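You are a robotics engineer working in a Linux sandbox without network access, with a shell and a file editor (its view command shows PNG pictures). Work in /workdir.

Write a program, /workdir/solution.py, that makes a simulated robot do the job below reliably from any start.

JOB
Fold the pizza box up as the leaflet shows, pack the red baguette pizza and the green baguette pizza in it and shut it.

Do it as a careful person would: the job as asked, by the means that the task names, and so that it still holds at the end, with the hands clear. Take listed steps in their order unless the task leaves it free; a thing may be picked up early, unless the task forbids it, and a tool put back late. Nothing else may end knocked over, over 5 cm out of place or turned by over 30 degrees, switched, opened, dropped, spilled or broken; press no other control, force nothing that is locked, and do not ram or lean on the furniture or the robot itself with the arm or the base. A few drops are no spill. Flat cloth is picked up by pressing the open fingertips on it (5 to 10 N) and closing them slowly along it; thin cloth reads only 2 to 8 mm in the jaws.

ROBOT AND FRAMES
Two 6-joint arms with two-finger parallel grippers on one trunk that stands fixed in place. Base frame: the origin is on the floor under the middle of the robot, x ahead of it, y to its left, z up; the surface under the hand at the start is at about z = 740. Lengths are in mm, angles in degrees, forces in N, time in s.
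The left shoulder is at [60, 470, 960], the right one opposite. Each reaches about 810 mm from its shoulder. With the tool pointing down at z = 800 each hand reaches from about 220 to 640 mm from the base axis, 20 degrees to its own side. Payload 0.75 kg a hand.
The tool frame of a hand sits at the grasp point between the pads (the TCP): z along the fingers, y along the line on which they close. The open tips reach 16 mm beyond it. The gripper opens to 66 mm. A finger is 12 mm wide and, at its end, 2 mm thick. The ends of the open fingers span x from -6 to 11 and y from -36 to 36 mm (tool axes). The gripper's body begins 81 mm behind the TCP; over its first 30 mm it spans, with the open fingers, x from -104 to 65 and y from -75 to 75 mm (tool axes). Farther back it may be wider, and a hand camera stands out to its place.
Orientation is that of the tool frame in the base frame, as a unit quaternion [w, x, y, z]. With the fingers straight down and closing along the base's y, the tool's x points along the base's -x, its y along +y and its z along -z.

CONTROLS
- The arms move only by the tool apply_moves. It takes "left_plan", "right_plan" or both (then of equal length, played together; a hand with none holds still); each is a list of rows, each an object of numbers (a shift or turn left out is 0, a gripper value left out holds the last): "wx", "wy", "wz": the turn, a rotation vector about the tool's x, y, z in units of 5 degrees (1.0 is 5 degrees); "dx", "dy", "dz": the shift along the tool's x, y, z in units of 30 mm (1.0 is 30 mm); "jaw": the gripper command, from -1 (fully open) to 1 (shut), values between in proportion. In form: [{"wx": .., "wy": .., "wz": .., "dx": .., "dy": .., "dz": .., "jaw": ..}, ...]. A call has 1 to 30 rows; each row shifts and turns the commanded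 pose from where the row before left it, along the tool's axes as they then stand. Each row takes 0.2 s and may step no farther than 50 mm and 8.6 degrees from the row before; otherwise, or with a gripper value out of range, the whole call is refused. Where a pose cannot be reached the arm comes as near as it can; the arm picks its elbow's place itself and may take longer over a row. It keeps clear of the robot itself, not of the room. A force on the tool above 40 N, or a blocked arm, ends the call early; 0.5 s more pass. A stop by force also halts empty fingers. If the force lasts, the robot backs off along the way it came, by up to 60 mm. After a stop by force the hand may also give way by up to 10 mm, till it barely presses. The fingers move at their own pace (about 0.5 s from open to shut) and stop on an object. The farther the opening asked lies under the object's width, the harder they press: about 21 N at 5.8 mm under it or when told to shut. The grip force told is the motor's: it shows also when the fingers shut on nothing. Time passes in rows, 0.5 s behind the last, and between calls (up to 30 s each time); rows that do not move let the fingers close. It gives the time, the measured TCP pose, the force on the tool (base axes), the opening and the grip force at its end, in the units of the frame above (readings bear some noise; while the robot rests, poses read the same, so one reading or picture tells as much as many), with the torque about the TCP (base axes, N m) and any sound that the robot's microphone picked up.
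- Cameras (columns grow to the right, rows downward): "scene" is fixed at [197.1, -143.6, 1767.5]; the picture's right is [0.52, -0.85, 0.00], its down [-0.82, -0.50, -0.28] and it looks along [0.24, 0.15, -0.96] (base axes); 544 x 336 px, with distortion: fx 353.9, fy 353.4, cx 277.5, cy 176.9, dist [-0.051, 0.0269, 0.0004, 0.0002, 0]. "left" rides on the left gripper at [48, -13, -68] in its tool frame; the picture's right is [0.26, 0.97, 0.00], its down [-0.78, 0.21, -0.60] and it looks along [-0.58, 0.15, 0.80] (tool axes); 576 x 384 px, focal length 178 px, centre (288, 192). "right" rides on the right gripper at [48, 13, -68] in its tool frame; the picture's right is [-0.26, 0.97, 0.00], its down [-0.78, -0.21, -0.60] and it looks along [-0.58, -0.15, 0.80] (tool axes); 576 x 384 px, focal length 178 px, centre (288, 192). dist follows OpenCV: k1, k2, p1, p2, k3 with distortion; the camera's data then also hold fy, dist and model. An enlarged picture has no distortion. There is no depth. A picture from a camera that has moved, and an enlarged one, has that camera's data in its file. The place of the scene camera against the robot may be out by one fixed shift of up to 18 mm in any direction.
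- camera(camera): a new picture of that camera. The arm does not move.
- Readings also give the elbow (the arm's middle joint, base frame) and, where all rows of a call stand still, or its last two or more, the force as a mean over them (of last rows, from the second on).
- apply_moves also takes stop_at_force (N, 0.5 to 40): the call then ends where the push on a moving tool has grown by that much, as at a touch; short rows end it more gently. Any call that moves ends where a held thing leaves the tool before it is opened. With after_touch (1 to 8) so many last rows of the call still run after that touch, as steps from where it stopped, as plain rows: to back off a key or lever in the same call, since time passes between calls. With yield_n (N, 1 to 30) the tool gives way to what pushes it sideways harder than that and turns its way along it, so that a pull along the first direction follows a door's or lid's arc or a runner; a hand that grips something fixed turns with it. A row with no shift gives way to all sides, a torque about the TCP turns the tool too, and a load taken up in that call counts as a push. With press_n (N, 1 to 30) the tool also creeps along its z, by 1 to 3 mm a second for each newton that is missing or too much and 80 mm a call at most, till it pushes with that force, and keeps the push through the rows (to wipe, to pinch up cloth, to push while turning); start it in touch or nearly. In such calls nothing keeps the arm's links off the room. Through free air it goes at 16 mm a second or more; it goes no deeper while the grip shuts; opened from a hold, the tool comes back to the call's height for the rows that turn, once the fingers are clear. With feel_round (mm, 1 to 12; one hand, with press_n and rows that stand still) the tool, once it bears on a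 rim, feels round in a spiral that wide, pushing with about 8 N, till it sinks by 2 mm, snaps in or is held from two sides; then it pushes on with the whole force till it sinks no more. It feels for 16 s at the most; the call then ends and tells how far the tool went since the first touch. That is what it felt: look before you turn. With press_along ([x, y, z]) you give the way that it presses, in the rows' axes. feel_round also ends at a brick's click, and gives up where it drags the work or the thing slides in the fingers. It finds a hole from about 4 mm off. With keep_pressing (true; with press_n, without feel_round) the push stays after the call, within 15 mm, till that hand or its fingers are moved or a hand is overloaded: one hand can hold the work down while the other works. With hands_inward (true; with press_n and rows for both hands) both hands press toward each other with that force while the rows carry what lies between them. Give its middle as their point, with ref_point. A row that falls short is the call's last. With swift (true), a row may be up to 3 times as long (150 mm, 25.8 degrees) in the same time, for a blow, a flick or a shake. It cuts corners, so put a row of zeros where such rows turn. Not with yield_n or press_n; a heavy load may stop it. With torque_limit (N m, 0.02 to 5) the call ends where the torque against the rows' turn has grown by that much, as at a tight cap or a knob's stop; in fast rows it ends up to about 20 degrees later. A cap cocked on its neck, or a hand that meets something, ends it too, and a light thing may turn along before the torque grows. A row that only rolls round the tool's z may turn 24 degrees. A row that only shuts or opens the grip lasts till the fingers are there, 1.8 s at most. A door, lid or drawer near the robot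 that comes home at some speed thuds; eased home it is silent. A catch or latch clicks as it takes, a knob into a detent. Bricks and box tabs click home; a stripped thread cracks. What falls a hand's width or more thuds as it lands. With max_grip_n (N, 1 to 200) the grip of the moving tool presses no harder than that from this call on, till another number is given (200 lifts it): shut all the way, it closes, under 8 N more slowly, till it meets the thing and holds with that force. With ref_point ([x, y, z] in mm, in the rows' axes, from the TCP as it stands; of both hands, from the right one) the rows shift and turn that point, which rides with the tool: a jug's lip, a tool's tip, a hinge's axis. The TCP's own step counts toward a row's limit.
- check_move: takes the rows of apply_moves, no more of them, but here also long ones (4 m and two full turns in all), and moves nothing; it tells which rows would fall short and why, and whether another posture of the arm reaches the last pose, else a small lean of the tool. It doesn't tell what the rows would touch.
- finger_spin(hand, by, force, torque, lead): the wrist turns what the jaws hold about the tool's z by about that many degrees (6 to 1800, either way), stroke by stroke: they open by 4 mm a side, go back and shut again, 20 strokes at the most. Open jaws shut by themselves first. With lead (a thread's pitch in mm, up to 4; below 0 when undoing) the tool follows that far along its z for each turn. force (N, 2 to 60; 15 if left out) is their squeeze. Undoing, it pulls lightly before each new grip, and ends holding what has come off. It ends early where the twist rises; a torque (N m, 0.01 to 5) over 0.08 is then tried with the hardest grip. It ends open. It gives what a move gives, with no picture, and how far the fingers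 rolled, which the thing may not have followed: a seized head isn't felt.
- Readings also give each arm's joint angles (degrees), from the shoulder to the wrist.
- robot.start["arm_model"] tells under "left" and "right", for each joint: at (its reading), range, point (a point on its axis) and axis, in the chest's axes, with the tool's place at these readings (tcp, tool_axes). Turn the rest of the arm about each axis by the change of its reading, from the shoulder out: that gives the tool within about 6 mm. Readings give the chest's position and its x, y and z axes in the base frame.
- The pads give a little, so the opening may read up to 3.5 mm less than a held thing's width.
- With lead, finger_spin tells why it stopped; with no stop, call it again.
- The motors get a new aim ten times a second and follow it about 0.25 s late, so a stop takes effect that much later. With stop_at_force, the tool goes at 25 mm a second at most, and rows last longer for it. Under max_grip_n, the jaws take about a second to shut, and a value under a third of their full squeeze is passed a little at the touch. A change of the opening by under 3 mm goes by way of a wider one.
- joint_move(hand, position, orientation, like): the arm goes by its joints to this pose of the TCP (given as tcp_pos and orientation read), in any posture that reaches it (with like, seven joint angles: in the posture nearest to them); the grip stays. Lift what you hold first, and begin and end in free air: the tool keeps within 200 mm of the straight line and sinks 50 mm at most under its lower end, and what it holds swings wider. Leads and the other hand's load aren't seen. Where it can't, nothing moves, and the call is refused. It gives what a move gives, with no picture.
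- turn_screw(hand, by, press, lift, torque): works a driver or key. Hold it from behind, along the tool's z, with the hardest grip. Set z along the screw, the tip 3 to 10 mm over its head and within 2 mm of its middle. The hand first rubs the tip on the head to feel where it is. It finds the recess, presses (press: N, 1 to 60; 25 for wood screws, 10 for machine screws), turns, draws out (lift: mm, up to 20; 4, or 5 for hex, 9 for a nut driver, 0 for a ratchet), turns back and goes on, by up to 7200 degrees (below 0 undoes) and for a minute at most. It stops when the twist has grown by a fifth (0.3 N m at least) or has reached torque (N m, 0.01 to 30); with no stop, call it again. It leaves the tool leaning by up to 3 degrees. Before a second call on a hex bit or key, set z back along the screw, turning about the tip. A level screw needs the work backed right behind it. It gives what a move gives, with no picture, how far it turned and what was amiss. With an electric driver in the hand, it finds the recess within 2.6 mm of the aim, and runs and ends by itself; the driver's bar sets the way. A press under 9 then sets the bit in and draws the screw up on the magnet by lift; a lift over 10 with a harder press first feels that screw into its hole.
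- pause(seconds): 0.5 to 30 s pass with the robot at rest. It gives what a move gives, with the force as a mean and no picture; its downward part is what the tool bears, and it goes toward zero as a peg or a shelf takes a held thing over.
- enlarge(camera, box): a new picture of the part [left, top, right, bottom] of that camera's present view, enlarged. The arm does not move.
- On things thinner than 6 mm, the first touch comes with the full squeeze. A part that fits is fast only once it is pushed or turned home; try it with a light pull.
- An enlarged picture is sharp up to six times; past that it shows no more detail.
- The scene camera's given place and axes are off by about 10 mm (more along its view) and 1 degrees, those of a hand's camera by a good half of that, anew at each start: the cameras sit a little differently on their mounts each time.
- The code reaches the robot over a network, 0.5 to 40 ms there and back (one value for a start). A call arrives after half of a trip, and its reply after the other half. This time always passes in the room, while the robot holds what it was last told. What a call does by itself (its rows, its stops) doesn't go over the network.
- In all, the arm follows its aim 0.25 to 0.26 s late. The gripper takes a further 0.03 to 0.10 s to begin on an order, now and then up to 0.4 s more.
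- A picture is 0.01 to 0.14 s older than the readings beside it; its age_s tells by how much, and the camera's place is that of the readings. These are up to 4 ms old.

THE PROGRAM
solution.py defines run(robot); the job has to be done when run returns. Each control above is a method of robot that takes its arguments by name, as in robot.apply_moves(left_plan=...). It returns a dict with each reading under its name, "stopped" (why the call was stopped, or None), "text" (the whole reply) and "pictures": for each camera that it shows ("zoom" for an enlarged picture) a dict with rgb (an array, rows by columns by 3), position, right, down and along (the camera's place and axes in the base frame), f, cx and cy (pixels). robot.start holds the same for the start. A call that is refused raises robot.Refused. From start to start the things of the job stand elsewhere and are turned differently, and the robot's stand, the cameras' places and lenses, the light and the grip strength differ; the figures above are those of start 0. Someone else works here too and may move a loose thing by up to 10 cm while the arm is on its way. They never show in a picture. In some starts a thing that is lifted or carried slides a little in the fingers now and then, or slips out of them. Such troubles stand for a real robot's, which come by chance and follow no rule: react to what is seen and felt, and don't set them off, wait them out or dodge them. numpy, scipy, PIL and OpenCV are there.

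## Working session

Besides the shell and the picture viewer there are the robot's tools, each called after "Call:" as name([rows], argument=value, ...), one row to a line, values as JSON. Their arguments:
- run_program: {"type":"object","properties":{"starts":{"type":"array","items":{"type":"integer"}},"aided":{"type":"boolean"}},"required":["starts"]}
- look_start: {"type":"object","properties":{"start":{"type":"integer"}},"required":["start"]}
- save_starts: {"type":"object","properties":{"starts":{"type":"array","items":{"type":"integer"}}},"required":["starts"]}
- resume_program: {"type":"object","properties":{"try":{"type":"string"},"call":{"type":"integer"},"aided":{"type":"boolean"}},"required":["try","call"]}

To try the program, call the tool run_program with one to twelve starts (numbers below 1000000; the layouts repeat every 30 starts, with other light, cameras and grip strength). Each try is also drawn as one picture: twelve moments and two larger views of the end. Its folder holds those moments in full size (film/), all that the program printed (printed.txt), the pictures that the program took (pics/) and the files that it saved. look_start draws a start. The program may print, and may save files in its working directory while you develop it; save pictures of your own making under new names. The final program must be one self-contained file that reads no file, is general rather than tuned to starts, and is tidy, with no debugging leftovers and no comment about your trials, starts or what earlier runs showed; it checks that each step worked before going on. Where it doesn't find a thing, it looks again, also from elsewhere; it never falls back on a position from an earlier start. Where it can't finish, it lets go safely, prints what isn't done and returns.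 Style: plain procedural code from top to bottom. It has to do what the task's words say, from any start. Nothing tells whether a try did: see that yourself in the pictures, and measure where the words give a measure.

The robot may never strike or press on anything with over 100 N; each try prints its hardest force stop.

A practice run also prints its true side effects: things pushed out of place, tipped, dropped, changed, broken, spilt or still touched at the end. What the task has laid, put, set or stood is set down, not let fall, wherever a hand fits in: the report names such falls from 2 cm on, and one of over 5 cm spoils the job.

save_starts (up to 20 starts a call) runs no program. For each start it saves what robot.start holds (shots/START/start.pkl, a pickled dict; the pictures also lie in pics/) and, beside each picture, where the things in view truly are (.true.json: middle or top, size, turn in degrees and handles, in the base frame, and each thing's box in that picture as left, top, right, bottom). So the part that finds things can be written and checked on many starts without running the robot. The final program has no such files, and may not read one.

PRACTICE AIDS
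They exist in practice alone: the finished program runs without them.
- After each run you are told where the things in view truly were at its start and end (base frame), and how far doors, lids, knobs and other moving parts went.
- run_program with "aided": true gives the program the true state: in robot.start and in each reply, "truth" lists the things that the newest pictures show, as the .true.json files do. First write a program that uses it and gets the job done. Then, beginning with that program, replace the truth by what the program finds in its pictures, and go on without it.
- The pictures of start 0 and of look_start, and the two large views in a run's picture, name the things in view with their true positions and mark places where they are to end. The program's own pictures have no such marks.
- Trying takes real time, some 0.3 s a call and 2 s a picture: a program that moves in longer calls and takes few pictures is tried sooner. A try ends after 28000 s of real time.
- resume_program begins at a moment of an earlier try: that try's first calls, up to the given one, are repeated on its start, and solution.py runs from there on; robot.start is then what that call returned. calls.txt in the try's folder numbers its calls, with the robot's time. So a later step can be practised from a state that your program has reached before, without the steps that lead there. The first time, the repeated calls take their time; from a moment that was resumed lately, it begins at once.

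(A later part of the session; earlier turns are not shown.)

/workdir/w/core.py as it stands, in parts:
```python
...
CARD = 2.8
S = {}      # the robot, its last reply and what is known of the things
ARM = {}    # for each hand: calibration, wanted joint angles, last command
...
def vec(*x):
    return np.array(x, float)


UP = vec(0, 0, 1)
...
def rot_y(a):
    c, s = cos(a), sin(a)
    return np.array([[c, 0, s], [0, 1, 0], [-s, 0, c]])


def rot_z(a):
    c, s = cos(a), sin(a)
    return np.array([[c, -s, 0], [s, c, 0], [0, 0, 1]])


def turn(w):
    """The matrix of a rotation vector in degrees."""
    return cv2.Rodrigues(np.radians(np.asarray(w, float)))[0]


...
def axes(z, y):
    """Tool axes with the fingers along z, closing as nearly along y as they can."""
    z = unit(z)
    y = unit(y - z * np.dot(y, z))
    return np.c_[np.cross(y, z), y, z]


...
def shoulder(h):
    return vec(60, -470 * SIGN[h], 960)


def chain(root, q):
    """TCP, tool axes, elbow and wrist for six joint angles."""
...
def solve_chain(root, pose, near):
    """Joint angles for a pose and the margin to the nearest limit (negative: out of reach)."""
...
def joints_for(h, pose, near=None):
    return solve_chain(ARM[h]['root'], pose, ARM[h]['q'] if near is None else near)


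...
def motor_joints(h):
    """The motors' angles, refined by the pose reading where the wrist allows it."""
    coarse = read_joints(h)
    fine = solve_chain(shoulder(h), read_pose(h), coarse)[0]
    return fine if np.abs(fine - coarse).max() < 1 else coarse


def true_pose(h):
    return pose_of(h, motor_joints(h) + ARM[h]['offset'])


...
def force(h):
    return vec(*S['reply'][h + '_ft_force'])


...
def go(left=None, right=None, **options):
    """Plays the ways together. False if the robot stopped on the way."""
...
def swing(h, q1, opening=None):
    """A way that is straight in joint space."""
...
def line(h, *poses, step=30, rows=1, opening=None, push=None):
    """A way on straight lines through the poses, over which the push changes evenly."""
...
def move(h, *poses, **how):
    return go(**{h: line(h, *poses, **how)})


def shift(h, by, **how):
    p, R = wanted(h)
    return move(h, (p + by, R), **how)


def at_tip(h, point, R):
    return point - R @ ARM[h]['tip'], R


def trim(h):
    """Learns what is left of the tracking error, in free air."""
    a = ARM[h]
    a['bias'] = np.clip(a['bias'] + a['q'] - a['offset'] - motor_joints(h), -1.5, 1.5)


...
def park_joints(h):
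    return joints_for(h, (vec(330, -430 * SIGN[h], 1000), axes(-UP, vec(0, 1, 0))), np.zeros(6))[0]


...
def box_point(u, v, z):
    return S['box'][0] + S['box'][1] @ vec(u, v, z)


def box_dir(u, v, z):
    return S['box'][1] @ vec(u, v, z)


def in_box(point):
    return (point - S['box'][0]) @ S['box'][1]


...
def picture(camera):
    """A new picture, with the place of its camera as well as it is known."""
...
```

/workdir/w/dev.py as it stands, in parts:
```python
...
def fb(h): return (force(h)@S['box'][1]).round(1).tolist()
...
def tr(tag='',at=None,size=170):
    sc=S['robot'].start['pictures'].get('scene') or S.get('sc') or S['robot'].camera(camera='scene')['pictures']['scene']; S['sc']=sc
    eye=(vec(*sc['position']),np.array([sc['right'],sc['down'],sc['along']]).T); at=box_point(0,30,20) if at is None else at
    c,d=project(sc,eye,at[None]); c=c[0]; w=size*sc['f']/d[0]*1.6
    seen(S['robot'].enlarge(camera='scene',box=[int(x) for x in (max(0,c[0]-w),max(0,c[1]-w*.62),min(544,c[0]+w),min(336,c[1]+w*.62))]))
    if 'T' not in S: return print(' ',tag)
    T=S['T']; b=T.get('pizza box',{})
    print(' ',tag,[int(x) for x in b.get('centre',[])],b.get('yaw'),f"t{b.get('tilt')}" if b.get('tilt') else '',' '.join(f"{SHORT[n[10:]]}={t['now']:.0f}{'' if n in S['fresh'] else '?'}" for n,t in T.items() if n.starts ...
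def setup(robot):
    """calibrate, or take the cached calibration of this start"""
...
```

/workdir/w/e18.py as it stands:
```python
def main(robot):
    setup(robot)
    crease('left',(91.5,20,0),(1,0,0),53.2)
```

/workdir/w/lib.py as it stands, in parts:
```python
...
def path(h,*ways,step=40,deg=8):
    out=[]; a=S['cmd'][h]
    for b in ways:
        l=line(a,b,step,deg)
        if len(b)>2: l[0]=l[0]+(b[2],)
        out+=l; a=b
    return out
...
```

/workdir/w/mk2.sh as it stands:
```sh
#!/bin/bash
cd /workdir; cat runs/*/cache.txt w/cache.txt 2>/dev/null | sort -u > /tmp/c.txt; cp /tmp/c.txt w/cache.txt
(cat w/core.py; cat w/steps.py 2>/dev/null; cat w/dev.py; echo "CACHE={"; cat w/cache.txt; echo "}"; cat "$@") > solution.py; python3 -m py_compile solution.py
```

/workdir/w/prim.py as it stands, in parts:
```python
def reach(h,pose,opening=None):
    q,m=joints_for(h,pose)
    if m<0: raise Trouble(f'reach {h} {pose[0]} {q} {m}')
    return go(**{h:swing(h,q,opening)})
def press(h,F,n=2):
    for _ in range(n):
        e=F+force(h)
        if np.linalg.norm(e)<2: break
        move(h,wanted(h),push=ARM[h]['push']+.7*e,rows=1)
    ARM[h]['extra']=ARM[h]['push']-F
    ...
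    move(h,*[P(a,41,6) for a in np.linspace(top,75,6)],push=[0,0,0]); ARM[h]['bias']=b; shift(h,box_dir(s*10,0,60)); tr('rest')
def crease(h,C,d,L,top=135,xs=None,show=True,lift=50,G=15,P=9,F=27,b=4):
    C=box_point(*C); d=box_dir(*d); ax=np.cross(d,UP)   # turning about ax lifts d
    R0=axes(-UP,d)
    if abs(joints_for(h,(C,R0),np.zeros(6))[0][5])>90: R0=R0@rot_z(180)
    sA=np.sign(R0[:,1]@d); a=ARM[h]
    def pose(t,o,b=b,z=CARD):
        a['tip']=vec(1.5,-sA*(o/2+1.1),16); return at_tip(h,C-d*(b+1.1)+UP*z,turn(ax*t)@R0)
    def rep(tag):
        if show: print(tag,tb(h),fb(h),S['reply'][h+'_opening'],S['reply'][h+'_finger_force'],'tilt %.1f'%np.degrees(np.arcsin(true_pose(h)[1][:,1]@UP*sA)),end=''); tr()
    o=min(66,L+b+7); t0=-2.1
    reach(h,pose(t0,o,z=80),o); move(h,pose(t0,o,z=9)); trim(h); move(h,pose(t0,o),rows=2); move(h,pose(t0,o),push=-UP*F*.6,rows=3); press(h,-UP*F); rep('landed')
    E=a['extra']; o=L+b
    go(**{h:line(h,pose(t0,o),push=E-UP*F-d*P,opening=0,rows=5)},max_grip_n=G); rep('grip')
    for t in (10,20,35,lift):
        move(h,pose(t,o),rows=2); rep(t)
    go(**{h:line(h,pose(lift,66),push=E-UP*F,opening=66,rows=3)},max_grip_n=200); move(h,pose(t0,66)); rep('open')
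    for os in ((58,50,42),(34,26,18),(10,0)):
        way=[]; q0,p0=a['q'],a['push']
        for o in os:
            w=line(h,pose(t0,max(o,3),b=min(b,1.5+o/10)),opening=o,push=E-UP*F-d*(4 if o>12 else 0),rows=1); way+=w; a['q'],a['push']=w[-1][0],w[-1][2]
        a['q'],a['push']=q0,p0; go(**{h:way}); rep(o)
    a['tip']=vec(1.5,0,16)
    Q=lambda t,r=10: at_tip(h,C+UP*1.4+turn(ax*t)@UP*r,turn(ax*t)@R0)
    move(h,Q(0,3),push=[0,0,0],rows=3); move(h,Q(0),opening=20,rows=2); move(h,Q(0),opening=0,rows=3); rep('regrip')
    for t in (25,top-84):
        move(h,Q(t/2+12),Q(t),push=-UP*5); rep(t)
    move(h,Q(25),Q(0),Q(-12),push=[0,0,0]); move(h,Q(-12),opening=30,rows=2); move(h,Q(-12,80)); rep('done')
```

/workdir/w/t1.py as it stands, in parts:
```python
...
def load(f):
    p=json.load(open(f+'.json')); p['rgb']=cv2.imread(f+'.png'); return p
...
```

Call:
run_program(starts=[23], aided=true)

```text
start 23: the program ran to its end; ended at 38 s after 41 calls; force stops 1, the hardest at 42 N; side effects: none; picture: runs/036_start23/film.png
truly, at the start (base frame, mm): pizza box middle [368.0, 83.0, 741.0], turned 25.0 degrees; red baguette pizza middle [487.0, -228.0, 761.0], turned 124.0 degrees; pizza box inside top [367.0, 84.0, 743.0], turned 25.0 degrees; green baguette pizza middle [522.0, -286.0, 761.0], turned 119.0 degrees; pizza box back wall middle [316.0, 194.0, 741.0], turned to -0.0 degrees (shut 90.0, open 0.0); pizza box left side middle [261.0, 32.0, 741.0], turned to 0.0 degrees (shut 90.0, open 0.0); pizza box left back ear middle [209.0, 143.0, 741.0], turned to 0.0 degrees (shut 90.0, open 0.0); serving board middle [505.0, -257.0, 746.0], turned 121.0 degrees; pizza box right side middle [475.0, 133.0, 741.0], turned to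 0.0 degrees (shut 90.0, open 0.0); pizza box right back ear middle [423.0, 244.0, 741.0], turned to 0.0 degrees (shut 90.0, open 0.0); pizza box front wall middle [421.0, -29.0, 741.0], turned to -0.0 degrees (shut 90.0, open 0.0); pizza box lid middle [266.0, 301.0, 741.0], turned to -0.0 degrees (shut 90.0, open 0.0); pizza box left front ear middle [314.0, -78.0, 741.0], turned to -0.0 degrees (shut 90.0, open 0.0); pizza box wall top middle [433.0, -56.0, 741.0], turned to -0.0 degrees (shut 90.0, open 0.0); pizza box inner wall middle [446.0, -83.0, 741.0], turned to -0.0 degrees (shut 90.0, open 0.0); pizza box left lid wing middle [166.0, 258.0, 741.0], turned to 0.0 degrees (shut 90.0, open 0.0)
truly, at the end (base frame, mm): pizza box middle [301.0, 63.0, 741.0], turned 20.0 degrees; red baguette pizza middle [487.0, -228.0, 761.0], turned 124.0 degrees; pizza box inside top [301.0, 64.0, 743.0], turned 20.0 degrees; green baguette pizza middle [522.0, -286.0, 761.0], turned 119.0 degrees; pizza box right side middle [412.0, 102.0, 749.0], turned to 15.9 degrees (shut 90.0, open 0.0); pizza box right back ear middle [370.0, 217.0, 749.0], turned to 0.3 degrees (shut 90.0, open 0.0); pizza box right front ear middle [453.0, -13.0, 749.0], turned to 0.1 degrees (shut 90.0, open 0.0); pizza box back wall middle [260.0, 179.0, 741.0], turned to 0.0 degrees (shut 90.0, open 0.0); pizza box front wall middle [343.0, -53.0, 742.0], turned to 0.2 degrees (shut 90.0, open 0.0); pizza box leaflet middle [725.0, 110.0, 873.0], turned -86.0 degrees; pizza box right lid wing middle [320.0, 329.0, 742.0], turned to 0.3 degrees (shut 90.0, open 0.0); red napkin middle [336.0, -502.0, 757.0], its own corners [[353.0, -572.0, 741.0], [434.0, -477.0, 764.0], [373.0, -379.0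, 741.0], [257.0, -512.0, 741.0]], 34% lying open; pizza box wall top middle [353.0, -82.0, 742.0], turned to -0.1 degrees (shut 90.0, open 0.0); pizza box inner wall middle [363.0, -109.0, 742.0], turned to -0.1 degrees (shut 90.0, open 0.0); pizza box lid middle [220.0, 290.0, 741.0], turned to -0.0 degrees (shut 90.0, open 0.0); pizza box left side middle [190.0, 23.0, 742.0], turned to 0.2 degrees (shut 90.0, open 0.0)
truly, parts that move: pizza box back wall turns from 90 (shut) to 0 (open) degrees: -0 at the start, -0 to 0.2 on the way, 0 at the end; pizza box left side turns from 90 (shut) to 0 (open) degrees: 0 at the start, 0 to 0.2 on the way, 0.2 at the end; pizza box left back ear turns from 90 (shut) to 0 (open) degrees: 0 at the start, 0 to 0.2 on the way, 0.2 at the end; pizza box right side turns from 90 (shut) to 0 (open) degrees: 0 at the start, 0 to 52.1 on the way, 15.9 at the end; pizza box right back ear turns from 90 (shut) to 0 (open) degrees: 0 at the start, 0 to 0.4 on the way, 0.3 at the end; pizza box front wall turns from 90 (shut) to 0 (open) degrees: -0 at the start, -0 to 0.8 on the way, 0.2 at the end; pizza box lid turns from 90 (shut) to 0 (open) degrees: -0 at the start, -0.1 to -0 on the way, -0 at the end; pizza box left front ear turns from 90 (shut) to 0 (open) degrees: -0 at the start, -0 to -0 on the way, -0 at the end
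landed [85.9 27.   3.5] [0.8, -0.6, 32.4] 65.7 0.0 tilt -2.2   [368, 84, 741] 25.0  
grip [88.7 27.   3.4] [12.0, -0.4, 21.3] 60.0 8.6 tilt -2.4   [369, 84, 741] 25.0  
10 [79.6 26.6  3.5] [8.9, 0.2, 26.5] 55.9 15.1 tilt 8.7   [362, 80, 741] 25.0  R=12 F=1
20 [79.3 26.6  3.3] [8.4, 0.7, 26.5] 55.4 14.2 tilt 18.9   [362, 80, 741] 25.0  R=23 F=1
35 [82.4 25.8  1.7] [9.3, 3.0, 27.6] 50.0 15.5 tilt 34.9   [362, 80, 741] 26.0  R=38 F=1
50 [82.4 25.9  0.9] [7.5, 3.7, 28.2] 49.5 14.4 tilt 49.6   [362, 80, 741] 26.0  R=52 F=1
   STOP 19.6 stopped in row 2 (left hand): the force on the tool passed its limit at 42 N (the readings
open [90.4 12.1 12.2] [-0.9, 3.3, 0.8] 57.6 0.1 tilt -1.1   [362, 79, 741] 25.0  R=21
42 [79.7 21.3  4. ] [5.6, -4.5, 14.0] 45.8 13.2 tilt -3.1   [352, 78, 741] 26.0  R=13
18 [89.2 20.9 11. ] [9.0, -4.3, 18.3] 28.0 32.3 tilt -2.8   [343, 77, 741] 25.0  R=23 F=1
0 [96.3 21.  11. ] [7.0, -4.7, 18.2] 27.9 31.4 tilt -2.4   [343, 77, 741] 25.0  R=24 F=1
regrip [96.2 12.3 20. ] [0.6, -1.5, -0.6] 0.1 24.6 tilt 0.8   [321, 65, 741] 23.0  R=18
25 [88.3 15.5 13.5] [0.2, -0.3, -0.4] 0.1 24.5 tilt 25.1   [311, 63, 741] 22.0  R=16
51 [86.1 15.7 11.2] [0.0, 3.8, 2.6] 0.1 24.9 tilt 51.0   [305, 62, 742] 21.0  R=10
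done [110.9  14.9  83.9] [0.5, -0.0, -0.7] 30.3 0.1 tilt -11.7   [301, 63, 741] 20.0  R=16
```

```bash
cd /workdir
cat > w/t7.py <<'E'
import pickle,sys,glob,numpy as np
sys.path.insert(0,'w'); import core as c
np.set_printoptions(precision=2,suppress=True,linewidth=200)
rows=[]
for f in sorted(glob.glob('runs/0[23][0-9]_*/log.pkl')):
    if f<'runs/026': continue
    bad=set(); prev={}
    for arm,r,box in pickle.load(open(f,'rb')) or []:
        for h in c.HANDS:
            if f'{h} hand out of reach' in r['text'] or r['stopped']: bad.add(h)
            if h in bad: continue
            c.S['reply']=r; q=c.motor_joints(h); qc=c.solve_chain(c.shoulder(h),arm[h][3],q)[0]
            if abs(q[4])<20 or abs(qc-q).max()>20: continue
            p,R,el,wr=c.chain(c.shoulder(h),q); root=c.shoulder(h); fore=c.rot_z(q[0])@c.rot_y(q[1]+q[2]); ac=c.rot_z(q[0])[:,1]
            spin=np.array([c.UP,ac,ac,fore[:,2],fore@c.rot_z(q[3])[:,1],R[:,2]]); org=np.array([root,root,el,wr,wr,wr])
            F=np.array(r[h+'_ft_force']); T=np.array(r[h+'_wrist_torque'])
            tau=-((np.cross(p-org,F)/1000+T)*spin).sum(1)
            m=lambda pt: (np.cross(pt-org,-c.UP)*spin).sum(1)/1000
            dq=q-prev.get(h,q); prev[h]=q
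            rows.append((qc-q,tau,m(el),m(wr),m(p),m(p+R[:,0]*100),dq,np.linalg.norm(F),f[5:8]))
print(len(rows))
E=np.array([r[0] for r in rows]); T=np.array([r[1] for r in rows]); Fn=np.array([r[7] for r in rows]); dq=np.array([r[6] for r in rows]); run=np.array([r[8] for r in rows])
for j in range(6):
    A=np.c_[T[:,j],np.array([[r[2][j],r[3][j],r[4][j],r[5][j]] for r in rows])*(j>0),np.sign(dq[:,j])*(abs(dq[:,j])>.3)]
    if j>=2: A[:,1]=0
    x=np.linalg.lstsq(A,E[:,j],rcond=1e-6)[0]; e=E[:,j]-A@x
    free=(Fn<5)&(abs(dq[:,j])>1)
    print(j,'K %.1f'%(57.3/x[0]),'grav',x[1:5],'fric in err %.2f'%x[5],'rms %.2f'%e.std(),'tau range',T[:,j].min().round(2),T[:,j].max().round(2),'free friction torque %.2f'%np.mean(T[free,j]*np.sign(dq[free,j])), 'K by run',[round(57.3/np.linalg.lstsq(A[run==k][:,[0]],(E[:,j]-A[:,1:]@x[1:])[run==k],rcond=None)[0][0]) for k in ('026','028','034','035')])
E
python3 w/t7.py
```

```text
539
0 K 79.1 grav [0. 0. 0. 0.] fric in err 0.20 rms 0.34 tau range -8.18 3.12 free friction torque 0.06 K by run [77, 79, 75, 74]
1 K 217.5 grav [-1.35 -1.   -3.07  2.54] fric in err 0.69 rms 0.37 tau range -5.44 17.31 free friction torque 0.15 K by run [236, 561, 219, 233]
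2 K 229.3 grav [ 0.   -1.8   1.41 -2.34] fric in err 0.29 rms 0.37 tau range -8.79 10.18 free friction torque 0.69 K by run [204, 173, 235, 220]
3 K 61.9 grav [ 0.   0.  -0.8 -0.8] fric in err 0.13 rms 0.26 tau range -3.19 2.67 free friction torque -0.01 K by run [64, 56, 62, 63]
4 K 128.0 grav [-0.    0.   -2.39  1.28] fric in err 0.21 rms 0.36 tau range -3.84 2.88 free friction torque -0.09 K by run [185, 212, 116, 109]
5 K 32.1 grav [-0.    0.    0.    1.52] fric in err 0.20 rms 0.36 tau range -1.4 0.41 free friction torque 0.02 K by run [15, 39, 16, 32]
```

```bash
cd /workdir; python3 - <<'E'
s=open('w/prim.py').read()
s=s[:s.index('def crease')]+'''def bear(h,steps,**opt):
    """steps: (pose,opening,force wanted); learns the force error afterwards"""
    a=ARM[h]; way=[]; q0,p0=a['q'],a['push']
    for pose,o,F,n in steps:
        w=line(h,pose() if callable(pose) else pose,opening=o,push=a['extra']+F,rows=n); way+=w; a['q'],a['push']=w[-1][0],w[-1][2]
    a['q'],a['push']=q0,p0
    ok=go(**{h:way},**opt); a['extra']=np.clip(a['extra']+.7*(F+force(h)),-12,12); return ok
def crease(h,C,d,L,top=135,show=True,lift=50,F=23,b=2.5):
    C=box_point(*C); d=box_dir(*d); ax=np.cross(d,UP)   # turning about ax lifts d
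    R0=axes(-UP,d)
    if abs(joints_for(h,(C,R0),np.zeros(6))[0][5])>90: R0=R0@rot_z(180)
    sA=np.sign(R0[:,1]@d); a=ARM[h]; a['extra']=np.zeros(3); a['tip']=vec(1.5,-sA*25,16)
    def pose(t,o,b=b,z=CARD):
        R=turn(ax*t)@R0; return C-d*(b+2.2)+UP*z-R@vec(1.5,-sA*(o/2+2.2),16),R
    def rep(tag):
        o=S['reply'][h+'_opening']; p,R=true_pose(h)
        if show: print(tag,in_box(p+R@vec(1.5,-sA*(o/2+2.2),16)),fb(h),'x',a['extra']@S['box'][1],o,S['reply'][h+'_finger_force'],'tilt %.1f'%np.degrees(np.arcsin(R[:,1]@UP*sA)),end=''); tr()
    o=L+b+4; t0=-2.1
    reach(h,pose(t0,o,z=80),o); move(h,pose(t0,o,z=9)); trim(h); move(h,pose(t0,o,z=6),rows=2); trim(h)
    bear(h,[(pose(t0,o),None,-UP*2,2),(pose(t0,o),None,-UP*F*.6,2)]); bear(h,[(pose(t0,o),None,-UP*F,2)]); rep('landed')
    o=L+b-1.5
    bear(h,[(pose(t0,o),0,-UP*F-d*4,6)],max_grip_n=10); rep('grip')
    bear(h,[(pose(8,o),None,-UP*F-d*5,3)]); rep(8)
    for t in (20,35,lift):
        bear(h,[(pose(t,L-2,b=0),None,-UP*F-d*5,4)],max_grip_n=16); rep(t)
    bear(h,[(pose(lift,62,b=0),62,-UP*10,3),(pose(t0,62,b=0),None,-UP*10,1)],max_grip_n=200); rep('open')
    bear(h,[(pose(t0,62,b=0),None,-UP*F,2)])
    for os in ((54,46),(40,34),(26,18),(10,0)):
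        bear(h,[(pose(t0,max(o,3),b=0),o,-UP*F-d*(3 if o>12 else 0),1) for o in os]); rep(os)
    a['tip']=vec(1.5,0,16)
    Q=lambda t,r=10: at_tip(h,C+UP*1.4+turn(ax*t)@UP*r,turn(ax*t)@R0)
    move(h,Q(0,3),push=[0,0,0],rows=3); move(h,Q(0),opening=12,rows=2); move(h,Q(0),opening=0,rows=3); rep('regrip')
    for t in (25,top-84):
        move(h,Q(t/2+12),Q(t),push=-UP*5); rep(t)
    move(h,Q(25),Q(0),Q(-12),push=[0,0,0]); move(h,Q(-12),opening=30,rows=2); move(h,Q(-12,80)); rep('done')
'''
open('w/prim.py','w').write(s)
E
w/mk2.sh w/prim.py w/e18.py; python3 w/dry.py 23 | head -1
```

```text
23 | calls | 42 | t | 35.9 | ok
```

Call:
run_program(starts=[23], aided=true)

```text
start 23: the program ran to its end; ended at 39 s after 42 calls; force stops 0; side effects: none; picture: runs/037_start23/film.png
truly, at the start (base frame, mm): pizza box middle [368.0, 83.0, 741.0], turned 25.0 degrees; red baguette pizza middle [487.0, -228.0, 761.0], turned 124.0 degrees; pizza box inside top [367.0, 84.0, 743.0], turned 25.0 degrees; green baguette pizza middle [522.0, -286.0, 761.0], turned 119.0 degrees; pizza box back wall middle [316.0, 194.0, 741.0], turned to -0.0 degrees (shut 90.0, open 0.0); pizza box left side middle [261.0, 32.0, 741.0], turned to 0.0 degrees (shut 90.0, open 0.0); pizza box left back ear middle [209.0, 143.0, 741.0], turned to 0.0 degrees (shut 90.0, open 0.0); serving board middle [505.0, -257.0, 746.0], turned 121.0 degrees; pizza box right side middle [475.0, 133.0, 741.0], turned to 0.0 degrees (shut 90.0, open 0.0); pizza box right back ear middle [423.0, 244.0, 741.0], turned to 0.0 degrees (shut 90.0, open 0.0); pizza box front wall middle [421.0, -29.0, 741.0], turned to -0.0 degrees (shut 90.0, open 0.0); pizza box lid middle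 [266.0, 301.0, 741.0], turned to -0.0 degrees (shut 90.0, open 0.0); pizza box left front ear middle [314.0, -78.0, 741.0], turned to -0.0 degrees (shut 90.0, open 0.0); pizza box wall top middle [433.0, -56.0, 741.0], turned to -0.0 degrees (shut 90.0, open 0.0); pizza box inner wall middle [446.0, -83.0, 741.0], turned to -0.0 degrees (shut 90.0, open 0.0); pizza box left lid wing middle [166.0, 258.0, 741.0], turned to 0.0 degrees (shut 90.0, open 0.0)
truly, at the end (base frame, mm): pizza box middle [375.0, 68.0, 741.0], turned 25.0 degrees; red baguette pizza middle [487.0, -228.0, 761.0], turned 124.0 degrees; pizza box inside top [374.0, 69.0, 743.0], turned 25.0 degrees; green baguette pizza middle [522.0, -286.0, 761.0], turned 119.0 degrees; pizza box right side middle [465.0, 111.0, 767.0], turned to 70.5 degrees (shut 90.0, open 0.0); pizza box right back ear middle [414.0, 222.0, 766.0], turned to -1.0 degrees (shut 90.0, open 0.0); pizza box right front ear middle [518.0, 0.0, 766.0], turned to -1.0 degrees (shut 90.0, open 0.0); pizza box back wall middle [322.0, 180.0, 742.0], turned to 0.0 degrees (shut 90.0, open 0.0); pizza box front wall middle [427.0, -44.0, 742.0], turned to 0.1 degrees (shut 90.0, open 0.0); pizza box wall top middle [440.0, -71.0, 742.0], turned to -0.1 degrees (shut 90.0, open 0.0); pizza box right lid wing middle [368.0, 335.0, 742.0], turned to 0.0 degrees (shut 90.0, open 0.0); pizza box left side middle [268.0, 18.0, 742.0], turned to 0.1 degrees (shut 90.0, open 0.0); pizza box leaflet middle [725.0, 110.0, 873.0], turned -86.0 degrees; pizza box inner wall middle [452.0, -97.0, 742.0], turned to -0.0 degrees (shut 90.0, open 0.0); red napkin middle [336.0, -502.0, 757.0], its own corners [[353.0, -572.0, 741.0], [434.0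, -477.0, 764.0], [373.0, -379.0, 741.0], [257.0, -512.0, 741.0]], 34% lying open; pizza box lid middle [272.0, 286.0, 742.0], turned to -0.0 degrees (shut 90.0, open 0.0)
truly, parts that move: pizza box back wall turns from 90 (shut) to 0 (open) degrees: -0 at the start, -0 to 0.2 on the way, 0 at the end; pizza box left side turns from 90 (shut) to 0 (open) degrees: 0 at the start, 0 to 0.1 on the way, 0.1 at the end; pizza box left back ear turns from 90 (shut) to 0 (open) degrees: 0 at the start, 0 to 0.1 on the way, 0.1 at the end; pizza box right side turns from 90 (shut) to 0 (open) degrees: 0 at the start, 0 to 138.4 on the way, 70.5 at the end; pizza box right back ear turns from 90 (shut) to 0 (open) degrees: 0 at the start, -2.8 to 0.1 on the way, -1 at the end; pizza box front wall turns from 90 (shut) to 0 (open) degrees: -0 at the start, -0 to 0.6 on the way, 0.1 at the end; pizza box lid turns from 90 (shut) to 0 (open) degrees: -0 at the start, -0.2 to -0 on the way, -0 at the end; pizza box left front ear turns from 90 (shut) to 0 (open) degrees: -0 at the start, -0 to 0.2 on the way, 0.2 at the end
landed [87.6 19.8  3.5] [-0.8, 0.5, 23.2] x [-2.5  6.6  6.4] 60.1 0.1 tilt -2.3   [371, 80, 741] 25.0  
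grip [87.4 20.2  3.4] [5.6, -0.3, 20.4] x [-1.4  6.4  4.5] 56.3 8.5 tilt -2.0   [371, 80, 741] 25.0  R=1
8 [87.3 20.1  3.4] [4.8, 0.2, 21.7] x [-1.5  6.6  3.6] 56.2 8.7 tilt 7.8   [371, 80, 741] 25.0  R=11
20 [87.9 20.1  3.2] [4.2, -0.2, 25.0] x [-2.   6.4  5. ] 55.2 13.3 tilt 19.5   [371, 80, 741] 25.0  R=24
35 [91.7 19.3  3.2] [4.9, 0.6, 24.4] x [-2.1  6.8  6. ] 50.1 15.2 tilt 34.9   [370, 79, 741] 25.0  R=37
50 [91.3 19.3  3. ] [4.9, 1.9, 25.4] x [-2.2  8.2  7.7] 50.1 15.1 tilt 49.7   [370, 79, 741] 25.0  R=52
open [90.9 18.2  3.8] [-1.7, 1.8, 8.8] x [-3.4  9.4  6.9] 61.7 0.1 tilt -1.8   [370, 79, 741] 25.0  R=20
(54, 46) [92.4 18.5  3.7] [6.7, -4.1, 18.6] x [-1.3  6.8  4.2] 46.8 4.1 tilt -2.2   [371, 80, 741] 25.0  R=19
(40, 34) [96.  18.   5.5] [6.7, -4.6, 20.9] x [1.2 3.5 2.7] 41.1 25.2 tilt -1.4   [371, 80, 741] 25.0  R=23
(26, 18) [101.4  17.2   9. ] [9.3, -4.2, 22.3] x [5.6 0.6 2.2] 33.9 33.1 tilt -0.7   [371, 80, 741] 25.0  R=28
(10, 0) [102.1  17.1   9.7] [4.3, -3.5, 21.4] x [ 8.7 -1.9  1.1] 32.9 33.3 tilt 0.1   [371, 79, 741] 25.0  R=29
regrip [97.3  9.9 30.7] [1.0, 2.3, 13.9] x [ 8.7 -1.9  1.1] 9.9 28.7 tilt 1.4   [367, 71, 741] 25.0  R=62
25 [78.   1.7 24.7] [-2.3, -2.9, 13.2] x [ 8.7 -1.9  1.1] 3.7 10.3 tilt 25.9   [375, 65, 741] 25.0  R=111 F=1
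51 [73.1  3.1 13.5] [-3.4, 0.7, 13.6] x [ 8.7 -1.9  1.1] 1.9 33.0 tilt 51.1   [375, 66, 741] 25.0  R=138 RB=-3 RF=-3
done [91.9 12.5 78.3] [0.5, -0.2, -1.7] x [ 8.7 -1.9  1.1] 29.6 0.0 tilt -11.7   [375, 68, 741] 25.0  R=70 RB=-1 RF=-1
```

```bash
cd /workdir
cat > w/e19.py <<'E'
def main(robot):
    setup(robot)
    crease('left',(91.5,20,0),(1,0,0),53.2,show=False)
    for h,p,z,y in (('left',(0,60,170),(0,-.3,-1),(1,0,0)),('left',(40,-20,200),(0,0,-1),(0,1,0)),('right',(-20,-150,170),(0,.5,-1),(1,0,0))):
        for s in (1,-1):
            R=axes(box_dir(*z),s*box_dir(*y))
            if abs(joints_for(h,(box_point(*p),R),np.zeros(6))[0][5])<120: break
        shift(h,UP*50); reach(h,(box_point(*p),R),66); picture(h)
        if h=='left' and p[0]: go(left=swing('left',park_joints('left')))
    tr()
E
w/mk2.sh w/prim.py w/e19.py; python3 w/dry.py 23 | head -1
```

```text
23 | calls | 38 | t | 50.8 | ok
```

Call:
run_program(starts=[23])

```text
start 23: the program ran to its end; ended at 60 s after 38 calls; force stops 0; side effects: none; picture: runs/038_start23/film.png
truly, at the start (base frame, mm): pizza box middle [368.0, 83.0, 741.0], turned 25.0 degrees; red baguette pizza middle [487.0, -228.0, 761.0], turned 124.0 degrees; pizza box inside top [367.0, 84.0, 743.0], turned 25.0 degrees; green baguette pizza middle [522.0, -286.0, 761.0], turned 119.0 degrees; pizza box back wall middle [316.0, 194.0, 741.0], turned to -0.0 degrees (shut 90.0, open 0.0); pizza box left side middle [261.0, 32.0, 741.0], turned to 0.0 degrees (shut 90.0, open 0.0); pizza box left back ear middle [209.0, 143.0, 741.0], turned to 0.0 degrees (shut 90.0, open 0.0); serving board middle [505.0, -257.0, 746.0], turned 121.0 degrees; pizza box right side middle [475.0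, 133.0, 741.0], turned to 0.0 degrees (shut 90.0, open 0.0); pizza box right back ear middle [423.0, 244.0, 741.0], turned to 0.0 degrees (shut 90.0, open 0.0); pizza box front wall middle [421.0, -29.0, 741.0], turned to -0.0 degrees (shut 90.0, open 0.0); pizza box lid middle [266.0, 301.0, 741.0], turned to -0.0 degrees (shut 90.0, open 0.0); pizza box left front ear middle [314.0, -78.0, 741.0], turned to -0.0 degrees (shut 90.0, open 0.0); pizza box wall top middle [433.0, -56.0, 741.0], turned to -0.0 degrees (shut 90.0, open 0.0); pizza box inner wall middle [446.0, -83.0, 741.0], turned to -0.0 degrees (shut 90.0, open 0.0); pizza box left lid wing middle [166.0, 258.0, 741.0], turned to 0.0 degrees (shut 90.0, open 0.0)
truly, at the end (base frame, mm): pizza box middle [329.0, 55.0, 741.0], turned 25.0 degrees; red baguette pizza middle [487.0, -228.0, 761.0], turned 124.0 degrees; pizza box inside top [328.0, 56.0, 743.0], turned 25.0 degrees; green baguette pizza middle [522.0, -286.0, 761.0], turned 119.0 degrees; pizza box wall top middle [394.0, -84.0, 742.0], turned to -0.0 degrees (shut 90.0, open 0.0); pizza box front wall middle [381.0, -57.0, 742.0], turned to 0.1 degrees (shut 90.0, open 0.0); pizza box inner wall middle [407.0, -110.0, 742.0], turned to -0.1 degrees (shut 90.0, open 0.0); pizza box right front ear middle [488.0, -6.0, 744.0], turned to 0.0 degrees (shut 90.0, open 0.0); pizza box left front ear middle [274.0, -106.0, 742.0], turned to 0.8 degrees (shut 90.0, open 0.0); pizza box right side middle [436.0, 105.0, 744.0], turned to 6.0 degrees (shut 90.0, open 0.0); pizza box left side middle [222.0, 4.0, 742.0], turned to 0.1 degrees (shut 90.0, open 0.0); serving board middle [505.0, -257.0, 746.0], turned 121.0 degrees; pizza box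 right lid wing middle [322.0, 322.0, 742.0], turned to 0.4 degrees (shut 90.0, open 0.0); brown pot lid middle [391.0, 552.0, 747.0], turned 90.0 degrees; pizza box lid flap middle [178.0, 376.0, 742.0], turned to 0.0 degrees (shut 90.0, open 0.0); pizza box back wall middle [276.0, 166.0, 741.0], turned to -0.0 degrees (shut 90.0, open 0.0)
truly, parts that move: pizza box back wall turns from 90 (shut) to 0 (open) degrees: -0 at the start, -0 to 0.2 on the way, -0 at the end; pizza box left side turns from 90 (shut) to 0 (open) degrees: 0 at the start, 0 to 0.1 on the way, 0.1 at the end; pizza box left back ear turns from 90 (shut) to 0 (open) degrees: 0 at the start, 0 to 0.2 on the way, 0.2 at the end; pizza box right side turns from 90 (shut) to 0 (open) degrees: 0 at the start, 0 to 22.8 on the way, 6 at the end; pizza box right back ear turns from 90 (shut) to 0 (open) degrees: 0 at the start, 0 to 0.1 on the way, 0.1 at the end; pizza box front wall turns from 90 (shut) to 0 (open) degrees: -0 at the start, -0 to 0.5 on the way, 0.1 at the end; pizza box lid turns from 90 (shut) to 0 (open) degrees: -0 at the start, -0.2 to -0 on the way, -0 at the end; pizza box left front ear turns from 90 (shut) to 0 (open) degrees: -0 at the start, -0 to 0.8 on the way, 0.8 at the end
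```

```bash
cd /workdir; cat > w/lg.py <<'E'
import pickle,sys,numpy as np
sys.path.insert(0,'w'); import core as c
np.set_printoptions(precision=1,suppress=True,linewidth=200)
L=pickle.load(open(sys.argv[1]+'/log.pkl','rb')); a,b=int(sys.argv[2]),int(sys.argv[3])
for i,(arm,r,box) in list(enumerate(L))[a:b]:
    R=box[1] if box else np.eye(3)
    print(i,r['time_s'],*[f"{h[0]} want{-arm[h][1]@R} got{np.array(r[h+'_ft_force'])@R} o{r[h+'_opening']} g{r[h+'_finger_force']} p{(np.array(r[h+'_tcp_pos'])-box[0])@R if box else ''}" for h in (sys.argv[4:] or('left','right'))],r['stopped'] or '')
E
python3 w/lg.py runs/038_start23 4 14 left; echo; python3 w/lg.py runs/037_start23 4 14 left
```

```text
4 11.2 l want[ 0.   0.  13.8] got[-2.1  7.5 22.6] o60.5 g1.1 p[121.8  22.7  16.4] 
5 12.1 l want[ 1.4 -5.2 16.8] got[-0.5  3.4 25.3] o60.4 g0.6 p[121.8  22.9  16.5] 
6 13.9 l want[ 5.8 -7.6 15.2] got[ 4.2 -1.2 17.8] o56.8 g9.0 p[120.   22.7  16.7] 
7 15.0 l want[ 6.7 -6.8 18.9] got[ 4.7 -0.6 23. ] o56.3 g8.0 p[117.3  21.6  22.4] 
8 16.8 l want[ 6.9 -6.4 18.9] got[ 5.7 -0.3 18.9] o46.8 g0.0 p[113.4  19.8  27.8] 
9 18.2 l want[ 6.4 -6.1 21.7] got[ 0.5 -1.9 18.5] o0.1 g0.0 p[91.7 17.7 20.1] 
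10 19.6 l want[ 9.6 -4.8 24.9] got[ 7.  -3.7 16.8] o0.1 g0.2 p[85.7 16.  19.2] 
11 22.5 l want[ 3.2 -2.3 16.2] got[ 0.3  7.8 22.2] o62.1 g0.1 p[128.8  22.7  16.8] 
12 23.4 l want[ 3.  -7.7 20.7] got[-0.4  2.  30.8] o62.1 g0.0 p[129.   22.7  16.5] 
13 24.9 l want[ 6.3 -9.1 15.2] got[ 7.  -2.2 18.4] o50.1 g13.4 p[125.2  23.1  16.9] 

4 11.2 l want[ 0.   0.  13.8] got[-2.8  9.  22.7] o60.4 g2.0 p[122.3  22.6  16.5] 
5 12.2 l want[ 1.9 -6.3 16.8] got[-0.8  0.5 23.2] o60.1 g0.1 p[122.1  22.7  16.6] 
6 14.0 l want[ 6.5 -6.6 16.6] got[ 5.6 -0.3 20.4] o56.3 g8.5 p[120.1  23.   16.8] 
7 15.1 l want[ 6.4 -6.4 18.5] got[ 4.8  0.2 21.7] o56.2 g8.7 p[117.4  21.6  22.8] 
8 16.5 l want[ 6.5 -6.6 19.4] got[ 4.2 -0.2 25. ] o55.2 g13.3 p[113.2  20.   29.1] 
9 17.8 l want[ 7.  -6.4 18. ] got[ 4.9  0.6 24.4] o50.1 g15.2 p[107.4  17.2  34.9] 
10 19.1 l want[ 7.1 -6.8 17. ] got[ 4.9  1.9 25.4] o50.1 g15.1 p[98.1 14.4 38.9] 
11 22.1 l want[ 2.2 -8.2  2.3] got[-1.7  1.8  8.8] o61.7 g0.1 p[126.1  21.   17.2] 
12 23.0 l want[ 3.4 -9.4 16.1] got[-0.8  0.2 23.6] o61.6 g0.3 p[126.3  21.2  16.7] 
13 23.9 l want[ 6.9 -9.6 15.7] got[ 6.7 -4.1 18.6] o46.8 g4.1 p[120.4  21.2  17.1] 
```

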